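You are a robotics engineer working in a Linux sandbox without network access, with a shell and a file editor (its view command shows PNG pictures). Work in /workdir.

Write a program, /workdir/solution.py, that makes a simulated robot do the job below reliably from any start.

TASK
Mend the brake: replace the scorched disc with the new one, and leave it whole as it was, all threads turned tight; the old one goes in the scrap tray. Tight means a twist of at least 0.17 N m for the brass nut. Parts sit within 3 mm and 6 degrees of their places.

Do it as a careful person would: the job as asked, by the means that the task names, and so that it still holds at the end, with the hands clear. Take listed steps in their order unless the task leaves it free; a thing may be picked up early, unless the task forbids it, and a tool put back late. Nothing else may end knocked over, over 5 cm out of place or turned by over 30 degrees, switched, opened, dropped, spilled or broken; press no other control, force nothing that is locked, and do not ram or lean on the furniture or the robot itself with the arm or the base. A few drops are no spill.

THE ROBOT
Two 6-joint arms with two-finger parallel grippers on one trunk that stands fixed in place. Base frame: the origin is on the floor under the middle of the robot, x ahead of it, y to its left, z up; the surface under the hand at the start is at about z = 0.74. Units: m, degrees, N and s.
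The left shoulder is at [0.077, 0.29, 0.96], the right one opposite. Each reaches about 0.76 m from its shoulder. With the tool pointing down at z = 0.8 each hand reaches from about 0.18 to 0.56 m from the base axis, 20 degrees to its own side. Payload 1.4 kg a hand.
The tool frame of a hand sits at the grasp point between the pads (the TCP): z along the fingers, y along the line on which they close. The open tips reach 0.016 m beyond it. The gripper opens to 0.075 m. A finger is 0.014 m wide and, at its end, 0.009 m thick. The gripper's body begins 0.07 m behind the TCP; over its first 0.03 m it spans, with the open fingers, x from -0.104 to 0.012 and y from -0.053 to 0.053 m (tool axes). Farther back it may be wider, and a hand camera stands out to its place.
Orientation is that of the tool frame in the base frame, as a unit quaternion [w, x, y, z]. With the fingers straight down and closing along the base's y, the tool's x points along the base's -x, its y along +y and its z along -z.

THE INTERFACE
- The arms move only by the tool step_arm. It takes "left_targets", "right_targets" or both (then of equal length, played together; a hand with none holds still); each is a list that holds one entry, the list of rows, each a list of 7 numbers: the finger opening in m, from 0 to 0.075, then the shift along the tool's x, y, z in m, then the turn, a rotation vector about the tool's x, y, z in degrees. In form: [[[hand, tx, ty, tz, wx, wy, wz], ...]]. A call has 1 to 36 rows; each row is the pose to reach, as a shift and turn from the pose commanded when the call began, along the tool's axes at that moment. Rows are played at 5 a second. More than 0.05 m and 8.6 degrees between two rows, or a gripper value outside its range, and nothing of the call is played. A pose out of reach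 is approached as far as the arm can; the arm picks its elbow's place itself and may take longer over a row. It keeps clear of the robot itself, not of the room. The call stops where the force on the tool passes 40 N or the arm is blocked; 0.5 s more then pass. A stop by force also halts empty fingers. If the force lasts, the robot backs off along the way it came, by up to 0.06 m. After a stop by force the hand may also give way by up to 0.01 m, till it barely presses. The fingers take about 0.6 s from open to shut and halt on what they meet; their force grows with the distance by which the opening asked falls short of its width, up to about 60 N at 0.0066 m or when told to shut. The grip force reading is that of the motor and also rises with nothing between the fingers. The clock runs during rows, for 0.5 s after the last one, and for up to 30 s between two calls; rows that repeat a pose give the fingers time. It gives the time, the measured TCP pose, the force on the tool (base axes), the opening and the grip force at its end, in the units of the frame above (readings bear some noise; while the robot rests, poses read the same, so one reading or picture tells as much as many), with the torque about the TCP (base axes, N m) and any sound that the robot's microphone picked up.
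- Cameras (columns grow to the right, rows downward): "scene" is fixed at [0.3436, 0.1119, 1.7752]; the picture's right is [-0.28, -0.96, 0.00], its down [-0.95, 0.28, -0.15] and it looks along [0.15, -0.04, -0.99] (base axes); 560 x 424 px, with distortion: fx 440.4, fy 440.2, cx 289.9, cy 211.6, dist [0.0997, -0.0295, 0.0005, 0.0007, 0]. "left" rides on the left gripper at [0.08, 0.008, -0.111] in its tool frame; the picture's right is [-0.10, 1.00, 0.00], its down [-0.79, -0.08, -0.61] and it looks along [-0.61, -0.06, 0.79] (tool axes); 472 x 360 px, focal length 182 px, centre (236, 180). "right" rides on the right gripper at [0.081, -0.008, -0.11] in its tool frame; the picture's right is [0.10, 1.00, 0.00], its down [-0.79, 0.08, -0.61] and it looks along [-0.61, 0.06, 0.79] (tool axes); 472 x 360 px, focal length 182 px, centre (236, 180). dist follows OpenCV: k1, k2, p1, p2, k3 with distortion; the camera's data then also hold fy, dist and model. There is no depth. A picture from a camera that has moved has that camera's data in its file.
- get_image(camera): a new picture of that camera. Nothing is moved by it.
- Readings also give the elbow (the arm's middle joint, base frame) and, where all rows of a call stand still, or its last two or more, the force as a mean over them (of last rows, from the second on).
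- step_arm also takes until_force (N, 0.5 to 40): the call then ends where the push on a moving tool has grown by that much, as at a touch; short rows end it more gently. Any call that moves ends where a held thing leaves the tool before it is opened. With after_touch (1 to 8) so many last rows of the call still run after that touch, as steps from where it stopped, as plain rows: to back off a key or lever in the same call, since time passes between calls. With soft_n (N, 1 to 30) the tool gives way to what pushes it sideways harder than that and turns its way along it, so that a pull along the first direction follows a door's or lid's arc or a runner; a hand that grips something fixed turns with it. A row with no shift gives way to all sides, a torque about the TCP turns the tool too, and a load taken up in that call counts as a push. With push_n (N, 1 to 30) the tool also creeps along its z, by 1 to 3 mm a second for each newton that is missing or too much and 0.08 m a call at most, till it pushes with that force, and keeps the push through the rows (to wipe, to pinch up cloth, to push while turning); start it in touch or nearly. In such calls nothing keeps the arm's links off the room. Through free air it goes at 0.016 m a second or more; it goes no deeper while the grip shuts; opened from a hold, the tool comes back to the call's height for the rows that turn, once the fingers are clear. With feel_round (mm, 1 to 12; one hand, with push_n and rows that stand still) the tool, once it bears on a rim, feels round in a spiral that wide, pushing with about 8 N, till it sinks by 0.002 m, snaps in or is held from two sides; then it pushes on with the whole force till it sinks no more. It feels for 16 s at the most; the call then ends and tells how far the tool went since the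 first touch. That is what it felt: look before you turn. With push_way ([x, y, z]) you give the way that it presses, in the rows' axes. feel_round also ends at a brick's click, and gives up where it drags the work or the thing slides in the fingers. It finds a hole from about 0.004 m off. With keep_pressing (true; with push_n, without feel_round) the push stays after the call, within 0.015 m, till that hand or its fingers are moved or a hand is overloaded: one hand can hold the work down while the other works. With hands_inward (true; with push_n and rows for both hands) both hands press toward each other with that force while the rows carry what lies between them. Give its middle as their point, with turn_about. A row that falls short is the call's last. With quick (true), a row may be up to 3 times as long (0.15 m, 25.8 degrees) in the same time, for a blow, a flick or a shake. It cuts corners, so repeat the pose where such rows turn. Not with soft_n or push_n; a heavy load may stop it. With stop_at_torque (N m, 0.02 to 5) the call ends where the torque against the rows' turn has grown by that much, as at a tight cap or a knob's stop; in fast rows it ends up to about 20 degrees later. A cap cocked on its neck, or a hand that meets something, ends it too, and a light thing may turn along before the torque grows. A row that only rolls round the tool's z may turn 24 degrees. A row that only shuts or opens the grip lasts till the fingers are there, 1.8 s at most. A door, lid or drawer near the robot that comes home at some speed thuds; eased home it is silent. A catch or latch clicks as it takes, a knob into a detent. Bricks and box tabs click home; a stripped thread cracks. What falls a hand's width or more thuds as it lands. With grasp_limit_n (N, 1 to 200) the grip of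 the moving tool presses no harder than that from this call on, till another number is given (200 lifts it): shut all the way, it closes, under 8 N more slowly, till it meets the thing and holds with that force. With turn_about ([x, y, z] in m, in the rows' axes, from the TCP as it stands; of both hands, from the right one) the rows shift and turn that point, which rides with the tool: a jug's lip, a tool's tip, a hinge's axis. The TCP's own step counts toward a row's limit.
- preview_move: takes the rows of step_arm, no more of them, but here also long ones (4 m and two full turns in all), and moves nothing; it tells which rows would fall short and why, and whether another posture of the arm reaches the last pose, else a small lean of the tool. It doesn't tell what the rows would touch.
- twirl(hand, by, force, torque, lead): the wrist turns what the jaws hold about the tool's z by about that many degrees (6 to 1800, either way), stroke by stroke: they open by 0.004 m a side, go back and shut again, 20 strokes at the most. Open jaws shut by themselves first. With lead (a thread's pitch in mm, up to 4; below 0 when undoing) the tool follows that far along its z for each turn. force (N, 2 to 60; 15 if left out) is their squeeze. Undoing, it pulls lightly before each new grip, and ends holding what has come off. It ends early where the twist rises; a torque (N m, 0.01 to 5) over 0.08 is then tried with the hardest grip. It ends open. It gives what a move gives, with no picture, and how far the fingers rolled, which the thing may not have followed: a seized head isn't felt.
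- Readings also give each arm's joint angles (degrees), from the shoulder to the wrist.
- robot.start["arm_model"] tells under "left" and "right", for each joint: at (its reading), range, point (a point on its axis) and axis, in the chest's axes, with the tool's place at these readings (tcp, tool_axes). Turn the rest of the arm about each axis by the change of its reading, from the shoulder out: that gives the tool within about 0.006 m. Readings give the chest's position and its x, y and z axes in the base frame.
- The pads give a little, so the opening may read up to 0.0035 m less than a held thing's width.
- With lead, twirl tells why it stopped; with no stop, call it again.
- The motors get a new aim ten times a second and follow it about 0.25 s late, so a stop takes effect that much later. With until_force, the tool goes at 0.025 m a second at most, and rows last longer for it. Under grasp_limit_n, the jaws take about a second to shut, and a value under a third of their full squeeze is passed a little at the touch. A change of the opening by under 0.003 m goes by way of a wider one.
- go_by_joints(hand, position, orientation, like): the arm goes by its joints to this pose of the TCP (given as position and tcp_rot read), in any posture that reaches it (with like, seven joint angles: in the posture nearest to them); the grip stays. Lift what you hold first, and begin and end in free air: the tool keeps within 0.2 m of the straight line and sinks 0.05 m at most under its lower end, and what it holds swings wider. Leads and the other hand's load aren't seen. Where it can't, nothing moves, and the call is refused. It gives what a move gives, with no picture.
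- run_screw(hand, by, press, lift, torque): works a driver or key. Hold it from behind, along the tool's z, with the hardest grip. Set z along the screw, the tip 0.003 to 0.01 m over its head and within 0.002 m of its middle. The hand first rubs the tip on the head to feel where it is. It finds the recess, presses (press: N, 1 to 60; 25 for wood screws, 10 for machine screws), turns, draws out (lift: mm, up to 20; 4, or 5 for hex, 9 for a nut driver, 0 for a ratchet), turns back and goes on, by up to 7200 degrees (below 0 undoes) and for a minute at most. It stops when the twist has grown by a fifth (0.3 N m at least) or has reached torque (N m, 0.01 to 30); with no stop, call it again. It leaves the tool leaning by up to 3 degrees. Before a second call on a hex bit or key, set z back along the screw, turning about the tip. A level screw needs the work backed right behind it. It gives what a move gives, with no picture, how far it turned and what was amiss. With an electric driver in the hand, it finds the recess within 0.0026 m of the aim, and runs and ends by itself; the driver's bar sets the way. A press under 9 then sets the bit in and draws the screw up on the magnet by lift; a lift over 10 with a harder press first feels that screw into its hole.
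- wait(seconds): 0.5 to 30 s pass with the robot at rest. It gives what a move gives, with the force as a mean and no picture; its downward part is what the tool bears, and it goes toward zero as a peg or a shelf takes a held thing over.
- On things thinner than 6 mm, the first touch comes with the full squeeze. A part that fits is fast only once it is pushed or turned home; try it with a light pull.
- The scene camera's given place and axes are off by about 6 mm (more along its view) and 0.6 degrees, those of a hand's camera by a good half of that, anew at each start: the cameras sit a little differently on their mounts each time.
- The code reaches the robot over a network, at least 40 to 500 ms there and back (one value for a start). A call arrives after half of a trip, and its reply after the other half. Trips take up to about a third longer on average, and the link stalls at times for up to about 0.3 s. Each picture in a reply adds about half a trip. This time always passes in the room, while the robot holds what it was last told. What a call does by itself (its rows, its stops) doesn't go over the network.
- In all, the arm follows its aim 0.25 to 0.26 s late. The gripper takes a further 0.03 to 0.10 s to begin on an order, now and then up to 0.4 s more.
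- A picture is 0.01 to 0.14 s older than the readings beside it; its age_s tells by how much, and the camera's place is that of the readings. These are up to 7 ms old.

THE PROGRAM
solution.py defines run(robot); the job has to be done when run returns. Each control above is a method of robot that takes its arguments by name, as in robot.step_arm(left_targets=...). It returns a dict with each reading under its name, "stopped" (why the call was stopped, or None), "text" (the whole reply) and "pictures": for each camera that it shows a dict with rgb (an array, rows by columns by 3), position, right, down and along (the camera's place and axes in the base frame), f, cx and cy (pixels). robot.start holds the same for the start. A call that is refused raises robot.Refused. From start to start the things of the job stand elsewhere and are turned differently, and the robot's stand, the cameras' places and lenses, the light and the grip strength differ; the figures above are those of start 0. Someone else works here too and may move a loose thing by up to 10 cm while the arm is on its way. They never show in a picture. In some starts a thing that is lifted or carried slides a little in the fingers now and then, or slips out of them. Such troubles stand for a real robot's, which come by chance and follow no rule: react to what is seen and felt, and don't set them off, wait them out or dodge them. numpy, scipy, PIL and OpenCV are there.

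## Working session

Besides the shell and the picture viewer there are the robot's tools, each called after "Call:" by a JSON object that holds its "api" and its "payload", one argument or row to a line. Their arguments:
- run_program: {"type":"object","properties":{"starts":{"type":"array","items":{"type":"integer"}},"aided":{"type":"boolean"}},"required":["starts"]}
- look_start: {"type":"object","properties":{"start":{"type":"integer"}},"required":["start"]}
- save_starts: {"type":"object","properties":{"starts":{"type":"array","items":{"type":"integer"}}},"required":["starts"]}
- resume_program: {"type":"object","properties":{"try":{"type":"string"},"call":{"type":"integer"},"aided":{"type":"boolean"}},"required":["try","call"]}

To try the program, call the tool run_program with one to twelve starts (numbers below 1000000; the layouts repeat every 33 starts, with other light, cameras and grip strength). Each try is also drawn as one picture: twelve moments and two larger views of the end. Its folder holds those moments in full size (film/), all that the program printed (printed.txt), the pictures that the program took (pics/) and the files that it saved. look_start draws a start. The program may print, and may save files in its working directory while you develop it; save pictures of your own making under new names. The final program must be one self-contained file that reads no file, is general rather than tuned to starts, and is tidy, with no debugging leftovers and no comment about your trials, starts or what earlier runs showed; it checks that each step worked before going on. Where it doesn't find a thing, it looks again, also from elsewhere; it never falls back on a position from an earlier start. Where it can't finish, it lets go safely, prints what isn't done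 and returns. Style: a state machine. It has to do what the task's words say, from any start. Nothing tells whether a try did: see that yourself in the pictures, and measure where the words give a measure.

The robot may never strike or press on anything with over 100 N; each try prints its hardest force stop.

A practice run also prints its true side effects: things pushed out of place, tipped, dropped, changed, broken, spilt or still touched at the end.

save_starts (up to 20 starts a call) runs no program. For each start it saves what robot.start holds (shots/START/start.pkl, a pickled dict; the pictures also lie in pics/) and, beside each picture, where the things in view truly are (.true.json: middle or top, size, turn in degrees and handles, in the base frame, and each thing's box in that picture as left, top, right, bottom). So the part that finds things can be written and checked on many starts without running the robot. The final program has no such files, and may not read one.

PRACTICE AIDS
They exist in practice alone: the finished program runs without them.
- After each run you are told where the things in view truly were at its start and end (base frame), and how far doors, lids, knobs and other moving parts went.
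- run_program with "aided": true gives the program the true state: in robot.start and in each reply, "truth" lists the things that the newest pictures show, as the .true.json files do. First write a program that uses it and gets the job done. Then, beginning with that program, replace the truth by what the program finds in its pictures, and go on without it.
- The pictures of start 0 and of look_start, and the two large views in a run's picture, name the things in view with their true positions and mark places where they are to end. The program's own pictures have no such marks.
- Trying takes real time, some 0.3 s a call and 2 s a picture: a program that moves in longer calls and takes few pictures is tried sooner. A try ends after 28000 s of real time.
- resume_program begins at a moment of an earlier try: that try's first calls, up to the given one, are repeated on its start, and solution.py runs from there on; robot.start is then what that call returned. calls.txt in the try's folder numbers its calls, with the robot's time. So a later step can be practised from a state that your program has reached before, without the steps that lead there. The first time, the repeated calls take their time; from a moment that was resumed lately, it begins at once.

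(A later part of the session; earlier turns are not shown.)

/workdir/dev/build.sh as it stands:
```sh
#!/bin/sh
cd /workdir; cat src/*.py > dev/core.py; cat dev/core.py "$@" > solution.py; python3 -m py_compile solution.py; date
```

```bash
cd /workdir; cat src/f_hand.py
```

```text
# ---------------------------------------------------------------- handling

WORK_PITCHES, STEEP_PITCHES = (24, 28, 32, 36), (40, 44, 48)


class Hand(Arm):
    """An arm at work on the bench: it looks at things, and takes, carries, sets down and fits the parts."""

    CLEAR = TABLE + 0.085
    VIEWS = ((0.085, 0, 16), (0.045, 0, 16), (0.03, -50, 18), (0.03, -90, 14), (0.03, 0, 30), (0.03, 50, 18),
             (0.03, 90, 14))

    def __init__(self, link, side, bench):
        super().__init__(link, side)
        self.bench, self.load, self.resting = bench, None, False
        self.bulk = np.vstack([HOUSING, self.mount.p + CAMERA_CASE])

    def raised(self, pose):
        """The pose, lifted till the hand and its load pass over everything on the bench, and kept within reach."""
        for tool in (eased(pose, share) for share in (0, 0.15, 0.3, 0.5)):
            lows = [tool.apply(np.vstack([FINGERTIP, self.bulk]))[:, 2].min() - 0.005]
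            if self.load:
                lows.append(self.load.lowest(tool @ self.load.held))
            tool = self.drawn_in(tool.shifted(UP * max(0.0, self.CLEAR - min(lows))), 0.04, 32)
            if self.reaches(tool, 32):
                break
        return tool

    def drawn_in(self, pose, most, elbow):
        """The pose, drawn toward the shoulder as far as the arm's reach asks."""
        poses = (pose.shifted(-back * heading(self.azimuth(pose.p))) for back in np.linspace(0, most, 30))
        return next((pose for pose in poses if self.reaches(pose, elbow)), pose)

    def is_clear(self, tool, part, margin=0.005):
        """Whether the open hand, standing round the part, keeps off other things and doesn't overhang the table."""
        finger = FINGER_SKIN + [0, part.opening / 2, 0]
        points = np.vstack([tool.apply(np.vstack([finger, finger * [1, -1, 1]])), tool.apply(self.bulk) - UP * 0.01])
        things = [other for other in self.bench.others(part)
                  if part.upset or apart(tool.apply(FINGERTIP), other.pose.p) > other.radius]
        ground = self.bench.ground(points, things, margin, TABLE - 0.004) - max(0.003 - margin, 0)
        return np.all(points[:, 2] > ground) and tool.apply(WRIST)[1] < self.bench.left_edge

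    def go(self, goal, **options):
        """Travel to the goal, over the top of things unless it is close by, and not leaning backward on the way."""
        here, self.resting = self.tool(), False
        if (apart(here.p, goal.p) < 0.012 and abs(self.facing(goal) - self.facing(here)) < 10
                and abs(pitch_of(goal) - pitch_of(here)) < 30):
            self.move(goal, pace=0.01, **options)
        else:
            start, end = self.raised(here), self.raised(goal)
            upright = [self.raised(eased(pose, 1)) for pose in (start, end) if pitch_of(pose) < -5]
            self.move(start, start, *upright, end, end, goal, **options)

    def withdraw(self):
        self.move(self.raised(self.tool()), pace=0.012)

    def rest(self):
        if not self.resting:
            way = 0 if self.side == "left" else -35
            self.go(pinch(at_height(self.points[0] + 0.2 * heading(way), 0.965), way, 0))
            self.resting = True

    def viewpoint(self, point, swing=0.0, pitch=16.0):
        return self.drawn_in(pinch(point, self.azimuth(point) + swing, pitch), 0.3, 45)

    def views_round(self, point):
        """Views of a place on the table, from high over it and from both sides."""
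        views = []
        for height, swing in ((0.2, 0), (0.1, 80), (0.1, 0), (0.1, -80)):
            viewpoint = self.raised(self.viewpoint(at_height(point, TABLE + height), swing))
            if self.reaches(viewpoint, 30) and viewpoint.apply(WRIST)[1] < self.bench.left_edge:
                self.go(viewpoint, opening=0.075)
                views.append(self.look())
        return views

    def calibrate_on(self, thing):
        """Look at a thing from several sides and fit the arm's errors."""
        bench, sightings, miss, pose = self.bench, [], np.inf, thing.pose
        shape, top, spread = bench.shape(thing), bench.top(thing), [5, 5, 4, 1.5, 1.5, 3]
        thing.astray, self.offsets, self.sag = True, np.zeros(6), 0.0
        for height, swing, pitch in self.VIEWS:
            viewpoint = self.raised(self.viewpoint(at_height(pose.p, TABLE + top + height), swing, pitch))
            if not self.reaches(viewpoint, 30):
                continue
            self.go(viewpoint, opening=0.075)
            view, guesses = self.look(), [pose]
            if not sightings:
                spots = [spot for spot in bench.spots(view, thing) if apart(spot, pose.p) < 0.13][:2]
                guesses = [bench.rough_fit(view, thing, spot)[1] for spot in [pose.p] + spots]
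            quality, seen = view.best_fit(shape, [view.best_fit(shape, guesses, spread, top)[1]], spread, top)
            if quality > bench.GOOD:
                sightings.append((self.q, self.slack.copy(), seen.inverse() @ self.tool()))
                pose, miss = self.calibrate(sightings, seen)
            elif not sightings:
                break
        if len(sightings) < 4 or miss > 1.6:
            raise Trouble(f"the {self.side} hand does not get a steady sight of the {thing.name}")
        thing.pose, thing.astray, self.calibrated = pose, False, True

    def watch(self, thing=None, needed=True):
        """Take a picture and measure the load and the thing in it; returns the view."""
        view = self.look()
        if self.load:
            self.measure_load(view)
        if thing and not self.bench.see(view, thing, 1.2 if self.side == "left" else 3) and needed:
            thing.astray = True
            raise Trouble(f"the {thing.name} is not where it was")
        return view

    def measure_load(self, view):
        """Measure how the load sits in the fingers, also if it has slid, and leave it out of the view."""
        part, tool = self.load, self.tool()
        self.check_grip(part)
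        turns = (0, -15, 15) if part.symmetry == 60 else (0,)
        guesses = [tool @ part.gripped @ standing(0 * UP, turned) for turned in turns]
        quality, pose = view.best_fit(part.shape, guesses, part.spread(1.5, 0.6, 0.7, 1.5), part.grip_at)
        guesses = [tool @ part.gripped.shifted(slide) for slide in (0 * UP, 0.005 * UP)]
        slid = view.best_fit(part.shape, guesses, part.spread(4, 4, 5, 5), part.grip_at)
        if slid[0] > quality + 0.08:
            quality, pose = slid
            part.gripped = tool.inverse() @ pose
        if quality > self.bench.FAIR:
            part.held = tool.inverse() @ pose
        view.cover_thing(part.shape, tool @ part.held)

    def locate(self, part):
        """Measure where a part is, on the brake or off it; an upset one may be hidden from here."""
        self.watch(self.bench.brake if part.fitted else part, needed=not part.upset)
        return self.bench.place(part).p

    def stances(self, part, pitches, keyed):
        """The yaws and pitches in which a part may be taken, best first.

        Keyed, the hand faces the part in a way that lets the fingers pass between the brake's studs.
        """
        azimuth = self.azimuth(self.bench.place(part).p)
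        if part.upset:
            costs = {(azimuth + swing, pitch): part.awkwardness(azimuth + swing, pitch)
                     + 0.05 * (abs(swing) + abs(pitch - 24)) for swing in range(-100, 101, 5)
                     for pitch in range(-32, 49, 4)}
            return sorted((stance for stance in costs if costs[stance] < np.inf), key=costs.get)
        yaws = azimuth + np.arange(-70, 71, 10)
        if part.fitted:
            yaws = [self.work_yaw()]
        elif keyed and part.symmetry:
            yaws = azimuth + wrap(part.pose.yaw() + 60 - azimuth, part.symmetry) + part.symmetry * np.arange(-1, 2)
            yaws = yaws[np.abs(yaws - azimuth) < 75]
        return [(yaw, pitch) for pitch in pitches for yaw in sorted(yaws, key=lambda yaw: abs(yaw - azimuth))]

    def stance(self, part, pitches, keyed=False, last=None):
        """The best yaw and pitch that the hand has room and reach for, or None; the last one is kept to if it may be.

        For an upset part, less room and a straighter elbow will do if need be.
        """
        pose, stances = self.bench.place(part), self.stances(part, pitches, keyed)
        close = [stance for stance in stances if last and stance[1] == last[1] and abs(stance[0] - last[0]) < 25]
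        demands = [(0.005, 50)] + [(0.002, 50), (0.002, 28), (-0.001, 28)] * part.upset
        for choices in (sorted(close, key=lambda stance: abs(stance[0] - last[0])), stances):
            for (margin, elbow), (yaw, pitch) in itertools.product(demands, choices):
                tool = part.grasp(pose, yaw, pitch)
                if (self.is_clear(tool, part, margin) and self.reaches(tool, elbow if pitch < 46 else 28)
                        and self.posture(tool.shifted(UP * 0.035)) is not None):
                    return yaw, pitch
        return None

    def work_yaw(self):
        """The yaw at the brake in which one stud is straight behind the fingers."""
        brake = self.bench.brake.pose
        ahead = self.azimuth(brake.p) - 10
        return ahead + wrap(brake.yaw() + 60 - ahead, 120)

    def take(self, part, pitches, keyed=False):
        """Pick a part up from the table or off the brake."""
        def grasp(height):
            return part.grasp(self.bench.place(part), *stance).shifted(UP * height)

        stance = None
        for attempt in range(6):
            stance = self.stance(part, pitches, keyed, stance)
            if not stance:
                raise Trouble(f"the {part.name} cannot be taken where it is")
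            if attempt and self.tool().is_near(grasp(0.03)):
                break
            self.go(grasp(0.03), opening=part.opening)
            point = self.locate(part)
        else:
            raise Trouble(f"the {part.name} does not keep its place")
        self.move(grasp(0.012), pace=0.008)
        if apart(point, self.locate(part)) > 0.01:
            raise Trouble(f"the {part.name} was moved")
        self.move(grasp(0), pace=0.005)
        self.trim(grasp(0), 0.0012, 2)
        self.locate(part)
        self.grip(0.0, part.squeeze)
        self.hold(part, self.bench.place(part))
        self.check_grip(part)
        self.move(self.tool().shifted(UP * (part.entry + 0.004)), pace=0.003, free=False)
        self.withdraw()
        self.watch()

    def grips(self, part):
        return abs(self.width() + 0.001 - part.span) < 0.0045

    def check_grip(self, part):
        if not self.grips(part):
            raise Trouble(f"the fingers do not hold the {part.name}")

    def hold(self, part, pose):
        """Note that the part, which was at this pose, is now the hand's load."""
        held = self.tool().inverse() @ pose
        part.gripped = part.held = held.shifted(part.middle(held) * [0, -1, 0])
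        self.load, part.fitted, part.tight = part, False, False

    def let_go(self):
        """Open the fingers a little round the load, which stays where it is."""
        part = self.load
        part.pose = self.tool() @ part.held
        self.grip(min(part.opening, part.width + 0.012))
        self.load = part.held = part.gripped = None

    def landing(self, places):
        """The first of these places at which the load can best be set down, and the tool pose for that."""
        part = self.load
        flaws = {way: part.flaw(pinch(0 * UP, *way))
                 for way in itertools.product(range(-90, 91, 10), range(-42, 51, 4))}
        ways = sorted(flaws, key=lambda way: flaws[way] + 0.05 * abs(way[0]))
        for least, most in itertools.pairwise(min(flaws.values()) + np.array([0, 4, 10, 30, 200])):
            for point, (swing, pitch) in itertools.product(places, [way for way in ways if least <= flaws[way] < most]):
                tool = part.laid(point, self.azimuth(point) + swing, pitch)
                if self.is_clear(tool, part) and self.reaches(tool, 50 if pitch_of(tool) < 46 else 28):
                    return point, tool
        raise Trouble(f"there is no place for the {part.name}")

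    def put(self, places, point, height, thing=None):
        """Set the load down at one of the places(point), which are asked for anew after each look from above."""
        last = None
        for _ in range(6):
            point, goal = self.landing(places(point))
            if last and goal.is_near(last, 0.01, 14):
                return self.set_down(point, goal)
            self.go(goal.shifted(UP * height))
            self.bench.note_bare_table(self.watch(thing), point)
            last = goal
        raise Trouble(f"the place for the {self.load.name} does not stay free")

    def park(self, near, hands):
        """Set the load down on bare table near a point, within easy reach of these hands."""
        self.put(lambda point: self.bench.free_spots(self.load, point, hands), near, 0.04)

    def put_in_tray(self):
        tray = self.bench.tray
        self.put(lambda _: [tray.pose.p + UP * TRAY_FLOOR], None, 0.055, tray)

    def set_down(self, point, goal):
        """Lower the load onto the point, and see that it stays there; if it is laid down, it has to be looked for."""
        part = self.load
        self.move(goal.shifted(UP * 0.006), pace=0.008)
        self.trim(goal.shifted(UP * 0.006), 0.002, 1)
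        self.move(goal.shifted(-UP * 0.002), pace=0.003, free=False)
        self.let_go()
        part.upset, part.astray = False, part.pose.tilt() > part.steady + 3
        part.pose = standing(at_height(part.middle(part.pose), point[2]), part.pose.yaw())
        self.move(self.tool().shifted(UP * 0.035), pace=0.008)
        self.grip(part.opening)
        if point[2] > TABLE:
            self.move(self.viewpoint(point + UP * 0.065, pitch=20))
        if not part.astray:
            self.watch(part)

    def abandon(self):
        """Lower the load onto whatever is under it, and let go."""
        points = (self.tool() @ self.load.held).apply(self.load.shape.points)
        gap = (points[:, 2] - self.bench.ground(points, self.bench.others(self.load))).min()
        self.move(self.tool().shifted(-UP * gap), pace=0.005, free=False)
        self.let_go()

    def over_seat(self, rise, yaw=None, offset=0 * UP):
        """The tool pose that has the load at that height over its seat, with an offset that turns with the hand.

        Without a yaw, it is keyed to the brake.
        """
        part, bench = self.load, self.bench
        if yaw is None:
            yaw = self.work_yaw()
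            if part.symmetry:
                yaw += wrap(bench.brake.pose.yaw() + part.held.inverse().yaw() - yaw, part.symmetry)
        return part.tool_for(bench.seat(part, rise) + turn(UP * yaw) @ offset, yaw)

    def load_rise(self):
        return (self.tool() @ self.load.held).p[2] - self.bench.seat(self.load)[2]

    def approach_seat(self, yaw=None):
        """Bring the load over its seat, well above the studs."""
        for _ in range(4):
            goal = self.over_seat(self.load.entry + 0.02, yaw)
            self.go(goal)
            self.watch(self.bench.brake)
            if apart(goal.p, self.over_seat(self.load.entry + 0.02, yaw).p) < 0.005:
                return self.trim(self.over_seat(self.load.entry + 0.02, yaw), 0.0015, 2)
        raise Trouble("the brake does not keep its place")

    def aim_at_seat(self, yaw=None, offset=0 * UP):
        """Hold the load just over its guide, by eye."""
        rise = self.load.entry + 0.0035
        self.move(self.over_seat(rise, yaw, offset), pace=0.006)
        self.watch(self.bench.brake, needed=False)
        self.trim(self.over_seat(rise, yaw, offset), 0.0008)

    def insert(self):
        """Slip the load onto its guide: set it on lightly, wriggle, and try a little aside if it doesn't sink."""
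        part = self.load
        self.approach_seat()
        ring_of = [0.0012 * heading(angle) for angle in (0, 120, 240, 60, 180, 300)]
        for offset in [0 * UP, 0 * UP] + ring_of + [2 * offset for offset in ring_of]:
            self.aim_at_seat(offset=offset)
            goal = self.over_seat(part.entry - 0.004, offset=offset)
            self.move(goal, pace=0.002, free=False)
            if self.load_rise() > part.entry - 0.003:
                axis = self.bench.seat(part)
                twists = [goal.nudged(np.r_[0, 0, 0, UP * angle], axis) for angle in (2, 4, 6, 3, 0, -2, -4, -6, -3, 0)]
                self.follow(twists, force=-UP * 1.5)
            if self.load_rise() < part.entry - 0.003:
                return
        raise Trouble(f"the {part.name} does not go on")

    def press_home(self, forces, clicks):
        """Push the load down to its seat with rising force, till more clicks than these are heard, and ease off."""
        goal = self.tool().shifted(-UP * self.load_rise())
        for force in forces:
            self.move(goal, pace=0.002, force=-UP * force)
            if self.link.clicks > clicks:
                break
        self.ease()

    def ease(self):
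        """Take the force off the tool."""
        self.follow([self.tool()], settle=2, free=False)
```

```bash
cd /workdir; cat src/g_nuts.py src/h_job.py
```

```text
class Spanner:
    """Turns one nut with a hand's fingers, stroke by stroke, in the widest swing that the arm has there."""

    RUN_GRIP, HARD_GRIP = 25, 200
    SEAT_TORQUE, LEAST_TORQUE, TIGHT_TORQUE = 0.1, 0.21, 0.26
    DOUBT = 0.00015

    def __init__(self, hand, nut):
        self.hand, self.nut, self.bench = hand, nut, hand.bench
        point = self.bench.seat(nut, nut.grip_at + THREAD_LENGTH)
        azimuth, sweeps = hand.azimuth(point), []
        for pitch in range(12, 44, 4):
            halves = [next((swing - 5 for swing in range(5, 105, 5)
                            if not hand.reaches(pinch(point, azimuth + way * swing, pitch))), 100)
                      for way in (-1, 1)]
            sweeps.append((sum(halves) - 2 * pitch if sum(halves) > 40 else -np.inf, pitch, *halves))
        score, self.pitch, below, above = max(sweeps)
        if score == -np.inf:
            raise Trouble("a nut is out of reach")
        self.low, self.high = azimuth - below, azimuth + above
        self.step = 14 if hand.radius(point) < 0.5 else 7
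        self.travel = (above + below) / 360 * THREAD_PITCH

    def point(self):
        """Where the fingertips go: round the nut's head, and over the plate's boss."""
        return self.bench.seat(self.nut, max(BOSS_TOP + 0.004 - self.nut.seat[2], self.nut.rise + 0.013))

    def swing(self, last, step, climb=0.0, hump=0.0, **options):
        """Swing round the nut to that yaw, in steps of so many degrees; returns whether a twist stopped it."""
        first, start = self.hand.facing(self.hand.tool()), self.point()
        shares = np.linspace(0, 1, int(np.ceil(max(abs(last - first) / step, 1))) + 1)[1:]
        heights = climb * shares + hump * np.minimum(1, 2 * np.sin(np.pi * shares))
        poses = [pinch(start + UP * height, first + share * (last - first), self.pitch)
                 for share, height in zip(shares, heights)]
        return self.hand.follow(poses, **options, **({"quick": True} if step > 8 else {}))

    def stand_round(self, yaw):
        """Bring the open fingers round the nut at that yaw."""
        hand, nut = self.hand, self.nut
        if norm(hand.tool().apply(FINGERTIP) - self.point()) < 0.012:
            self.swing(yaw, self.step, hump=0.008, opening=nut.opening)
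        else:
            for _ in range(3):
                point = self.point()
                hand.go(pinch(point + UP * 0.025, yaw, self.pitch), opening=nut.opening)
                self.sight()
                if apart(point, self.point()) < 0.006:
                    break
            hand.move(pinch(self.point(), yaw, self.pitch), pace=0.008)
        rise = self.sight()
        if abs(rise - nut.rise) > 0.0015:
            nut.rise = float(np.clip((rise + nut.rise) / 2, 0, nut.entry))
        if hand.trim(pinch(self.point(), yaw, self.pitch), 0.0028) > 2.2:
            raise Trouble("the fingers do not come round the nut")

    def sight(self):
        """See that the nut is on its stud; returns how high it stands."""
        view = self.hand.watch(self.bench.brake)
        for rises in ([self.nut.rise], np.linspace(0, self.nut.entry, 3)):
            quality, rise, _ = self.bench.sits(view, self.nut, rises)
            if quality > self.bench.FAIR:
                return rise
        self.bench.lose(self.nut)
        raise Trouble("a nut is not on its stud")

    def seize(self, squeeze, press):
        """Grip the nut and press on it, which keeps the light brake from sliding on the table."""
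        hand = self.hand
        hand.follow([pinch(self.point(), hand.facing(hand.tool()), self.pitch)], opening=0.0, settle=1,
                    force=-UP * press, grasp_limit_n=squeeze)
        hand.check_grip(self.nut)

    def stroke(self, last, step, squeeze, press, **options):
        """Turn the nut to that yaw and count its rise; returns whether a twist stopped it."""
        hand, first = self.hand, self.hand.facing(self.hand.tool())
        self.seize(squeeze, press)
        stopped = self.swing(last, step, climb=(last - first) / 360 * THREAD_PITCH, settle=1, force=-UP * press,
                             ease=True, **options)
        hand.check_grip(self.nut)
        self.nut.rise += (hand.facing(hand.tool()) - first) / 360 * THREAD_PITCH
        return stopped

    def comes_off(self):
        """Lift the gripped nut slowly: True if it leaves the brake, else it is put back."""
        hand, nut, start = self.hand, self.nut, self.hand.tool()
        hand.grip(0.0, nut.squeeze)
        hand.hold(nut, standing(self.bench.seat(nut, THREAD_LENGTH)))
        hand.move(start.shifted(UP * 0.02), pace=0.003, free=False)
        rise = hand.tool().p[2] - start.p[2]
        if rise > 0.012 and not self.bench.hangs(hand.watch(), nut, rise):
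            return True
        hand.move(start, pace=0.003, free=False)
        self.let_stand(THREAD_LENGTH - self.DOUBT)
        return False

    def let_stand(self, rise):
        self.hand.let_go()
        self.nut.fitted, self.nut.rise = True, rise

    def leave(self):
        self.hand.grip(self.nut.opening)
        self.hand.withdraw()

    def undo(self):
        """Unscrew the nut till it is the hand's load; no stroke ends just where the thread does."""
        hand, nut, doubt = self.hand, self.nut, self.DOUBT
        for count in range(int(2 * THREAD_LENGTH / self.travel)):
            self.stand_round(self.low)
            last, left = self.high, THREAD_LENGTH - nut.rise
            if left > 2 * doubt and abs(left - self.travel) < doubt:
                last = self.low + (left - doubt) / THREAD_PITCH * 360
            if nut.tight or (count % 5 == 4 and nut.rise < 0.002):
                self.stroke(self.low + 30, 5, self.HARD_GRIP, 12)
                nut.tight = False
            self.stroke(last, self.step, self.RUN_GRIP, 5)
            if nut.rise > THREAD_LENGTH + 0.8 * doubt and self.comes_off():
                return hand.withdraw()
        raise Trouble("a nut does not come off")

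    def start(self):
        """Set the held nut on its stud and give it a first turn; it is let go once it is felt and seen to be on."""
        hand, nut = self.hand, self.nut
        yaws = np.linspace(self.high - 10, self.low, int((self.high - self.low) / 7) + 1)
        hand.approach_seat(yaws[0])
        for ahead in (0, 0, 0.0025, -0.0025, 0.004, -0.004):
            offset = ahead * heading(0)
            hand.aim_at_seat(yaws[0], offset)
            poses = [hand.over_seat(THREAD_LENGTH, yaw, offset) for yaw in (self.high, *yaws)]
            hand.move(poses[1], pace=0.002, force=-UP * 3)
            hand.follow(poses[2:], settle=1, force=-UP * 3, ease=True)
            if hand.load_rise() < nut.entry - 0.0004 and self.looks_started():
                return self.let_stand(THREAD_LENGTH - self.travel)
            hand.follow(poses[-2::-1], settle=1, free=False)
            hand.move(hand.over_seat(nut.entry + 0.012, self.high), pace=0.004, free=False)
            hand.approach_seat(yaws[0])
        raise Trouble("a nut does not take the thread")

    def looks_started(self):
        """Whether a picture fits the brake with the held nut on its thread."""
        view, nut, bench = self.hand.look(), self.nut, self.bench
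        nut.fitted, nut.rise = True, THREAD_LENGTH - self.travel
        bench.see(view, bench.brake, 1.2)
        nut.fitted = False
        quality, rise, _ = bench.sits(view, nut, (THREAD_LENGTH, nut.entry))
        return quality > 0.5 and rise < THREAD_LENGTH + 0.0007

    def run_down(self):
        """Screw the nut down till it bears on the plate."""
        for _ in range(int(2 * THREAD_LENGTH / self.travel)):
            self.stand_round(self.high)
            way = (5, 30, 12) if self.nut.rise - self.travel < 0.0008 else (self.step, self.RUN_GRIP, 5)
            stopped = self.stroke(self.low, *way, stop_at_torque=self.SEAT_TORQUE)
            if self.nut.rise < (0.001 if stopped else -0.0003):
                self.nut.rise = 0.0
                return self.leave()
        raise Trouble("a nut does not come down on the plate")

    def tighten(self):
        """Turn the nut on in small steps till the twist, less that of the empty hand's friction, is enough."""
        hand, nut, first = self.hand, self.nut, min((self.low + self.high) / 2 + 25, self.high - 10)
        self.stand_round(first + 10)
        self.swing(first, 3)
        friction, twists = hand.reading("moment")[2], []
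        self.seize(self.HARD_GRIP, 15)
        for yaw in np.arange(first - 5, max(first - 61, self.low), -5):
            self.swing(yaw, 2.5, force=-UP * 15)
            twists.append(hand.reading("moment")[2] - friction)
            if twists[-1] > self.TIGHT_TORQUE:
                break
        nut.tight = twists[-1] > self.TIGHT_TORQUE or np.median(twists[-3:]) > self.LEAST_TORQUE
        hand.ease()
        self.leave()
        if not nut.tight:
            nut.rise = 0.0006
            raise Trouble("a nut did not come tight")


# ---------------------------------------------------------------- the job

class Job:
    """The state machine: each state is one step with one thing, and the bench tells which is due."""

    LOOKOUTS = ((0.37, 0.13, -5, 8), (0.34, 0.28, 5, 2), (0.27, 0.12, -20, -2), (0.33, 0.03, -35, 10))
    MOST_TRIES = 7

    def __init__(self, robot):
        self.link, self.bench = Link(robot), Bench()
        self.left, self.right = self.hands = [Hand(self.link, side, self.bench) for side in ("left", "right")]
        self.mapped, self.checked, self.inspected, self.rounds = False, False, False, 0

    def due(self):
        """The states still to be gone through, in their order, each with its thing."""
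        bench = self.bench
        states = [(self.calibrate, bench.brake, not self.left.calibrated), (self.map, bench.brake, not self.mapped)]
        states += [(self.put_away, hand.load, True) for hand in self.hands if hand.load]
        states += [(self.search, thing, thing.astray) for thing in (bench.tray, bench.new_disc)
                   if thing is bench.tray or not thing.pose]
        states += [(self.hunt, part, part.astray) for part in bench.parts if part.pose]
        states += [(self.stand_up, part, part.upset) for part in bench.parts
                   if not (part is bench.old_disc and bench.scrapped())]
        states += [(self.search, bench.brake, bench.brake.astray)]
        if bench.old_disc.fitted:
            states += [(self.unscrew, nut, nut.fitted) for nut in bench.nuts]
            states += [(self.take_off, part, part.fitted) for part in (bench.plate, bench.collar)]
        states += [(self.scrap, bench.old_disc, not bench.scrapped())]
        states += [(self.fit, part, not part.fitted) for part in (bench.new_disc, bench.collar, bench.plate)]
        for nut in bench.nuts[::-1]:
            states += [(self.start, nut, not nut.fitted), (self.run_down, nut, nut.rise > 0.0005)]
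        states += [(self.tighten, nut, not nut.tight) for nut in bench.nuts]
        states += [(self.check_tray, bench.old_disc, not self.checked)]
        states += [(self.inspect, bench.brake, not self.inspected)]
        return [(state, thing) for state, thing, due in states if due]

    def run(self):
        tries = Counter()
        while self.due():
            state, thing = self.due()[0]
            tries[state, thing] += 1
            if tries[state, thing] > self.MOST_TRIES:
                break
            self.attempt(state, thing)
        self.attempt(self.finish, self.bench.brake)
        left = [f"{state.__name__.replace('_', ' ')}: {thing.name}" for state, thing in self.due()]
        print("Not done: " + "; ".join(left) if left else "The brake is mended.")

    def attempt(self, state, thing):
        try:
            state(thing)
        except (Trouble, self.link.robot.Refused) as trouble:
            print(f"{state.__name__}: {trouble}")
            for hand in self.hands:
                self.recover(hand)

    def recover(self, hand):
        """Get a hand clear of the work after a step that went wrong; a nut that may have caught is left behind."""
        for _ in range(3):
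            try:
                if part := hand.load:
                    hand.grip(0.0)
                    on_stud = (hand.tool() @ part.held).is_near(Pose(self.bench.seat(part, 0.005)), 0.005, np.inf)
                    if not hand.grips(part) or on_stud and part in self.bench.nuts:
                        hand.let_go()
                        self.bench.lose(part)
                if not hand.load and hand.opening == 0:
                    hand.grip(min(hand.width() + 0.012, 0.075))
                if not hand.resting:
                    hand.withdraw()
                    hand.limber()
                return
            except (Trouble, self.link.robot.Refused) as trouble:
                print(f"recover: {trouble}")

    def use(self, hand):
        """Give the bench to one hand."""
        (self.right if hand is self.left else self.left).rest()
        if hand is self.right and not hand.calibrated:
            hand.calibrate_on(self.bench.tray)
        return hand

    def parking(self):
        """A place beside the brake, within easy reach and well back from the table's edge."""
        x, y, _ = self.bench.brake.pose.p
        return np.array([min(x + 0.02, 0.52), y + 0.13, TABLE])

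    def overviews(self):
        """Views of the table from the left hand, from one lookout after the other."""
        hand = self.use(self.left)
        self.rounds += 1
        for x, y, yaw, pitch in self.LOOKOUTS:
            aside = 0.0 if self.rounds < 3 else np.sin(2.4 * self.rounds)
            hand.go(hand.drawn_in(pinch(np.array([x, y + 0.03 * aside, 0.96]), yaw - 20 * aside, pitch), 0.1, 40),
                    opening=0.075)
            yield hand.look()

    def calibrate(self, brake):
        if not any(self.bench.discover([view], brake) for view in self.overviews()):
            raise Trouble("the brake is not in sight")
        self.left.calibrate_on(brake)

    def map(self, _):
        views = list(self.overviews())
        for view in views:
            self.bench.note_bare_table(view)
        for thing in self.bench.things:
            if thing.astray:
                self.bench.discover(views, thing)
        self.mapped = True

    def search(self, thing):
        for view in self.overviews():
            self.bench.note_bare_table(view)
            if self.bench.discover([view], thing):
                return
        raise Trouble(f"the {thing.name} is not in sight")

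    def hunt(self, part):
        """Look for a part that fell or was moved, round its last place and then all over, and then from close by."""
        hand = self.use(self.left if self.left.radius(part.pose.p) < max(0.6, self.right.radius(part.pose.p))
                        else self.right)
        last, views = part.pose, hand.views_round(part.pose.p)
        found = len(views) > 1 and self.bench.hunt(views, part, 0.2)
        if not found and not self.bench.hunt(list(self.overviews()), part, 0.6):
            raise Trouble(f"the {part.name} is not in sight")
        if not found or apart(part.pose.p, last.p) > 0.04:
            views = self.use(hand).views_round(part.pose.p)
            if len(views) > 1 and not self.bench.hunt(views, part, 0.03):
                raise Trouble(f"the {part.name} is not where it seemed to be")
        self.bench.regain(part)

    def stand_up(self, part):
        self.pass_on(part, self.left)

    def put_away(self, part):
        hand = self.left if self.left.load is part else self.right
        hand.park(self.parking() if hand is self.left else hand.tool().p, [hand])

    def unscrew(self, nut):
        Spanner(self.use(self.left), nut).undo()
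        self.left.park(self.parking(), [self.left])

    def take_off(self, part):
        self.use(self.left).take(part, WORK_PITCHES)
        self.left.park(self.parking(), [self.left])

    def pass_on(self, part, to):
        """Have whichever hand can take the part set it down within easy reach of the hand given."""
        for pitches, hand in itertools.product((WORK_PITCHES, STEEP_PITCHES), self.hands):
            if hand.stance(part, pitches):
                self.use(hand).take(part, pitches)
                middle = (hand.points[0] + to.points[0]) / 2
                near = self.parking() if hand is to is self.left else middle + [0.36, 0, 0]
                return hand.park(near, {hand} if part.upset else {hand, to})
        part.upset = not part.fitted
        raise Trouble(f"the {part.name} is out of reach")

    def scrap(self, disc):
        floor = self.bench.tray.pose.p + UP * TRAY_FLOOR
        for hand in self.hands[:1] if disc.fitted else self.hands:
            pitches = [pitch for pitch in WORK_PITCHES + (STEEP_PITCHES[:2] if hand is self.right else ())
                       if hand.reaches(pinch(floor, hand.azimuth(floor), pitch), 55)]
            if hand.stance(disc, pitches):
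                self.use(hand).take(disc, pitches)
                return hand.put_in_tray()
        self.pass_on(disc, min(self.hands, key=lambda hand: hand.radius(floor)))

    def fetch(self, part, pitches):
        """Have the left hand take a loose part in a way that suits its seat."""
        if not self.left.stance(part, pitches, keyed=True):
            self.pass_on(part, self.left)
        self.use(self.left).take(part, pitches, keyed=True)

    def fit(self, part):
        hand, bench = self.left, self.bench
        self.fetch(part, WORK_PITCHES)
        clicks = self.link.clicks
        hand.insert()
        hand.press_home([6, 10, 15, 20, 26] if part is bench.collar else [4], clicks)
        if part is bench.collar and self.link.clicks == clicks:
            raise Trouble("the collar does not click")
        hand.let_go()
        part.fitted, part.rise = True, 0.0
        hand.move(hand.tool().shifted(UP * 0.03), pace=0.008)
        quality, rise, tilt = bench.sits(hand.watch(bench.brake), part, (0, part.entry / 2, part.entry))
        if quality < bench.FAIR or rise > 0.002 or tilt > 4:
            bench.lose(part)
            raise Trouble(f"the {part.name} is not on its seat")

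    def start(self, nut):
        spanner = Spanner(self.left, nut)
        self.fetch(nut, [spanner.pitch])
        spanner.start()

    def run_down(self, nut):
        Spanner(self.use(self.left), nut).run_down()

    def tighten(self, nut):
        Spanner(self.use(self.left), nut).tighten()

    def check_tray(self, disc):
        """Look once more at the tray and the disc in it; what has left its place is then looked for."""
        hands = [hand for hand in self.hands if hand.calibrated]
        hand = self.use(min(hands, key=lambda hand: hand.radius(disc.pose.p)))
        hand.go(hand.raised(hand.viewpoint(disc.pose.p + UP * 0.065, pitch=20)), opening=0.075)
        view = hand.watch(self.bench.tray)
        self.checked, disc.astray = True, not self.bench.see(view, disc, 3)

    def inspect(self, brake):
        hand = self.use(self.left)
        hand.go(hand.viewpoint(brake.pose.p + UP * 0.11), opening=0.075)
        view = hand.watch(brake)
        for nut in self.bench.nuts:
            quality, rise, _ = self.bench.sits(view, nut, (0, THREAD_LENGTH))
            nut.tight = quality > self.bench.FAIR and rise < 0.002
        self.inspected = all(nut.tight for nut in self.bench.nuts)

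    def finish(self, _):
        for hand in self.hands:
            if hand.load:
                hand.abandon()
            hand.rest()


def run(robot):
    Job(robot).run()
```

```bash
cd /workdir; export OMP_NUM_THREADS=1; cp -r src src_bak_2350; dev/build.sh; cp solution.py /tmp/clean.py; cd dev; (SOL=/tmp/clean.py timeout 500 python3 mock.py 3 > /tmp/m3.txt 2>&1 &); SOL=/tmp/clean.py timeout 500 python3 mock.py 8 > /tmp/m8.txt 2>&1; sleep 5; tail -8 /tmp/m3.txt /tmp/m8.txt; cat log.py | head -80
```

```text
import pickle, time, sys
np.set_printoptions(precision=4, suppress=True, linewidth=200)
LOG = []
_out = open('dev.txt', 'w')
BASE = [0]
def say(*a):
    print(BASE[0] + len(LOG) - 1, *a, file=_out, flush=True)
_call = Link.call
def short(t):
    return {'brass nut': 'N', 'brake body': 'B', 'end plate': 'P', 'new disc': 'D', 'scorched disc': 'O', 'scrap tray': 'T', 'retaining collar': 'C'}.get(t['name'], t['name']) + ' %d %d %d y%d' % (*np.round(np.array(t['centre']) * 1000), t.get('yaw') or 0) + (' t%d' % t['tilt'] if t.get('tilt') else '')
TRUTH = {}
def _logged(self, name, **kw):
    if not LOG: LOG.append(('start', {}, self.robot.start))
    t = time.time(); o = _call(self, name, **kw); LOG.append((name, kw, o)); o['real'] = time.time() - t
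    extra = [l for l in o['text'].split('\n') if l and not l.startswith(('left_', 'right_', 'chest', 'clock', 'left joints', 'right joints', 'taken'))]
    if extra: say('   >>', name, ' | '.join(extra)[:600])
    if name == 'get_image' and 'truth' in o:
        TRUTH['now'] = o
        s = [short(t) for t in o['truth'] if 'centre' in t and t['name'] in ('brass nut', 'brake body', 'end plate', 'new disc', 'scorched disc', 'scrap tray', 'retaining collar')]
        new = [x for x in s if x not in TRUTH.get('old', ())]
        if new: say('   truth', ' | '.join(new))
        TRUTH['old'] = (list(TRUTH.get('old', ())) + new)[-14:]
    return o
Link.call = _logged
def save():
    for k in range(0, len(LOG), 60):
        with open('log_%02d.pkl' % (k // 60), 'wb') as f: pickle.dump(LOG[k:k + 60], f)
def mm(step): return np.round(step * [1000, 1000, 1000, 1, 1, 1], 1)
def brief(pose): return 'None' if pose is None else '%.1f %.1f %.1f y%.1f t%.1f' % (*pose.p * 1000, pose.yaw(), pose.tilt())
def caller(k=2):
    names = []; f = sys._getframe(k)
    while f and len(names) < 2:
        if f.f_code.co_name not in ('move', 'follow', 'swing', 'go', 'wrapped', 'watch'): names.append(f.f_code.co_name)
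        f = f.f_back
    return '<'.join(names)
def show(tag, A, goal=None):
    if not hasattr(A, "load"): A.load = None
    o = A.link.readings; h = A.side; T = A.tool()
    say(tag, 't', o['clock'], h[0], np.round(T.p * 1000, 1), 'y%.0f' % A.facing(T), '' if goal is None else mm(goal.step_to(T)), 'F', o[h + '_wrist_force'], 'Mz', o[h + '_moment'][2], 'op', o[h + '_opening'], o.get(h + '_finger_force'), ('rise %.1f' % (A.load_rise() * 1000)) if A.load and apart(T.p, A.bench.seat(A.load)) < .02 else '')
def after(cls, name):
    def deco(hook):
        f = getattr(cls, name)
        def wrapped(self, *a, **k):
            r = f(self, *a, **k); hook(self, r, *a, **k); return r
        wrapped.__name__ = name; setattr(cls, name, wrapped)
    return deco
@after(Arm, 'follow')
def _(A, r, poses, **k): show(caller(3), A, poses[-1])
@after(Arm, 'grip')
def _(A, r, *a): show('grip<' + caller(3), A)
FITS = []
@after(View, 'best_fit')
def _(V, r, *a): FITS.append(r[0])
@after(Bench, 'see')
def _(B, r, view, thing, *a): say(' see', thing.name, 'ok' if r else 'FAILED', 'q', np.round(FITS, 2), brief(thing.pose)); FITS.clear()
@after(Bench, 'discover')
def _(B, r, view, thing): say(' discover', thing.name, r, 'q %.2f' % max(FITS + [0]), brief(thing.pose)); FITS.clear()
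@after(Bench, 'sits')
def _(B, r, view, part, *a): say(' sits', part.name, 'q %.2f rise %.1f tilt %.1f' % (r[0], r[1] * 1000, r[2]), 'count %.1f' % (part.rise * 1000)); FITS.clear()
@after(Bench, 'hangs')
def _(B, r, view, nut, rise): say(' hangs', r, 'rise %.1f' % (rise * 1000), np.round(FITS, 2)); FITS.clear()
@after(Bench, 'hunt')
def _(B, r, views, part, reach): say(' hunt', part.name, r, len(views), 'views', len(FITS), 'fits', np.round(sorted(FITS)[-6:], 2), brief(part.pose)); FITS.clear()
@after(Bench, 'regain')
def _(B, r, part): say(' regain', part.name, 'upset', part.upset, 'fitted', part.fitted)
@after(Hand, 'stance')
def _(A, r, part, *a, **k): part.upset and say(' stance', A.side, r and np.round(r), r and 'awk %.0f' % part.awkwardness(*r))
@after(Hand, 'landing')
def _(A, r, *a): say(' landing', np.round(r[0], 3), 'yaw %.0f pitch %.0f' % (A.facing(r[1]), pitch_of(r[1])), 'tilt %.0f' % (r[1] @ A.load.held).tilt())
@after(Hand, 'measure_load')
def _(A, r, view):
    p = A.load; P = A.tool() @ p.held
    say(' load', p.name, 'q', np.round(FITS, 2), brief(P), 'held-gripped', mm((A.tool() @ p.gripped).step_to(P))); FITS.clear()
@after(Arm, 'calibrate')
def _(A, r, s, *a): say(' cal', len(s), 'q', np.round(FITS, 2), 'miss %.2f' % r[1], brief(r[0]), 'off', np.round(A.offsets, 1), 'sag %.1f play %.2f' % (A.sag * 1000, A.play[0])); FITS.clear()
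_attempt = Job.attempt
def attempt(self, state, thing):
    say('=====', state.__name__, thing.name, 'real %.0f' % (time.time() - T0)); checkpoint(self); _attempt(self, state, thing)
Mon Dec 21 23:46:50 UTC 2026tail: option used in invalid context -- 8
```

```bash
cd /workdir; tail -n 8 /tmp/m3.txt; echo ---; tail -n 8 /tmp/m8.txt; dev/build.sh dev/log.py
```

```text
start 3 The brake is mended.
   clock 1498.5 calls 461 pics 177 cpu 15 [('l', 'collar', 24), ('l', 'new', 24), ('l', 'nut', 12), ('l', 'nut', 16), ('l', 'nut', 20), ('l', 'nut', 36), ('l', 'old', 24), ('l', 'plate', 24)]
---
start 8 The brake is mended.
   clock 1567.6 calls 480 pics 188 cpu 16 [('l', 'collar', 24), ('l', 'new', 28), ('l', 'nut', 12), ('l', 'nut', 24), ('l', 'nut', 36), ('l', 'old', 24), ('l', 'plate', 24), ('r', 'old', 24)]
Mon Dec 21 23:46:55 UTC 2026
```

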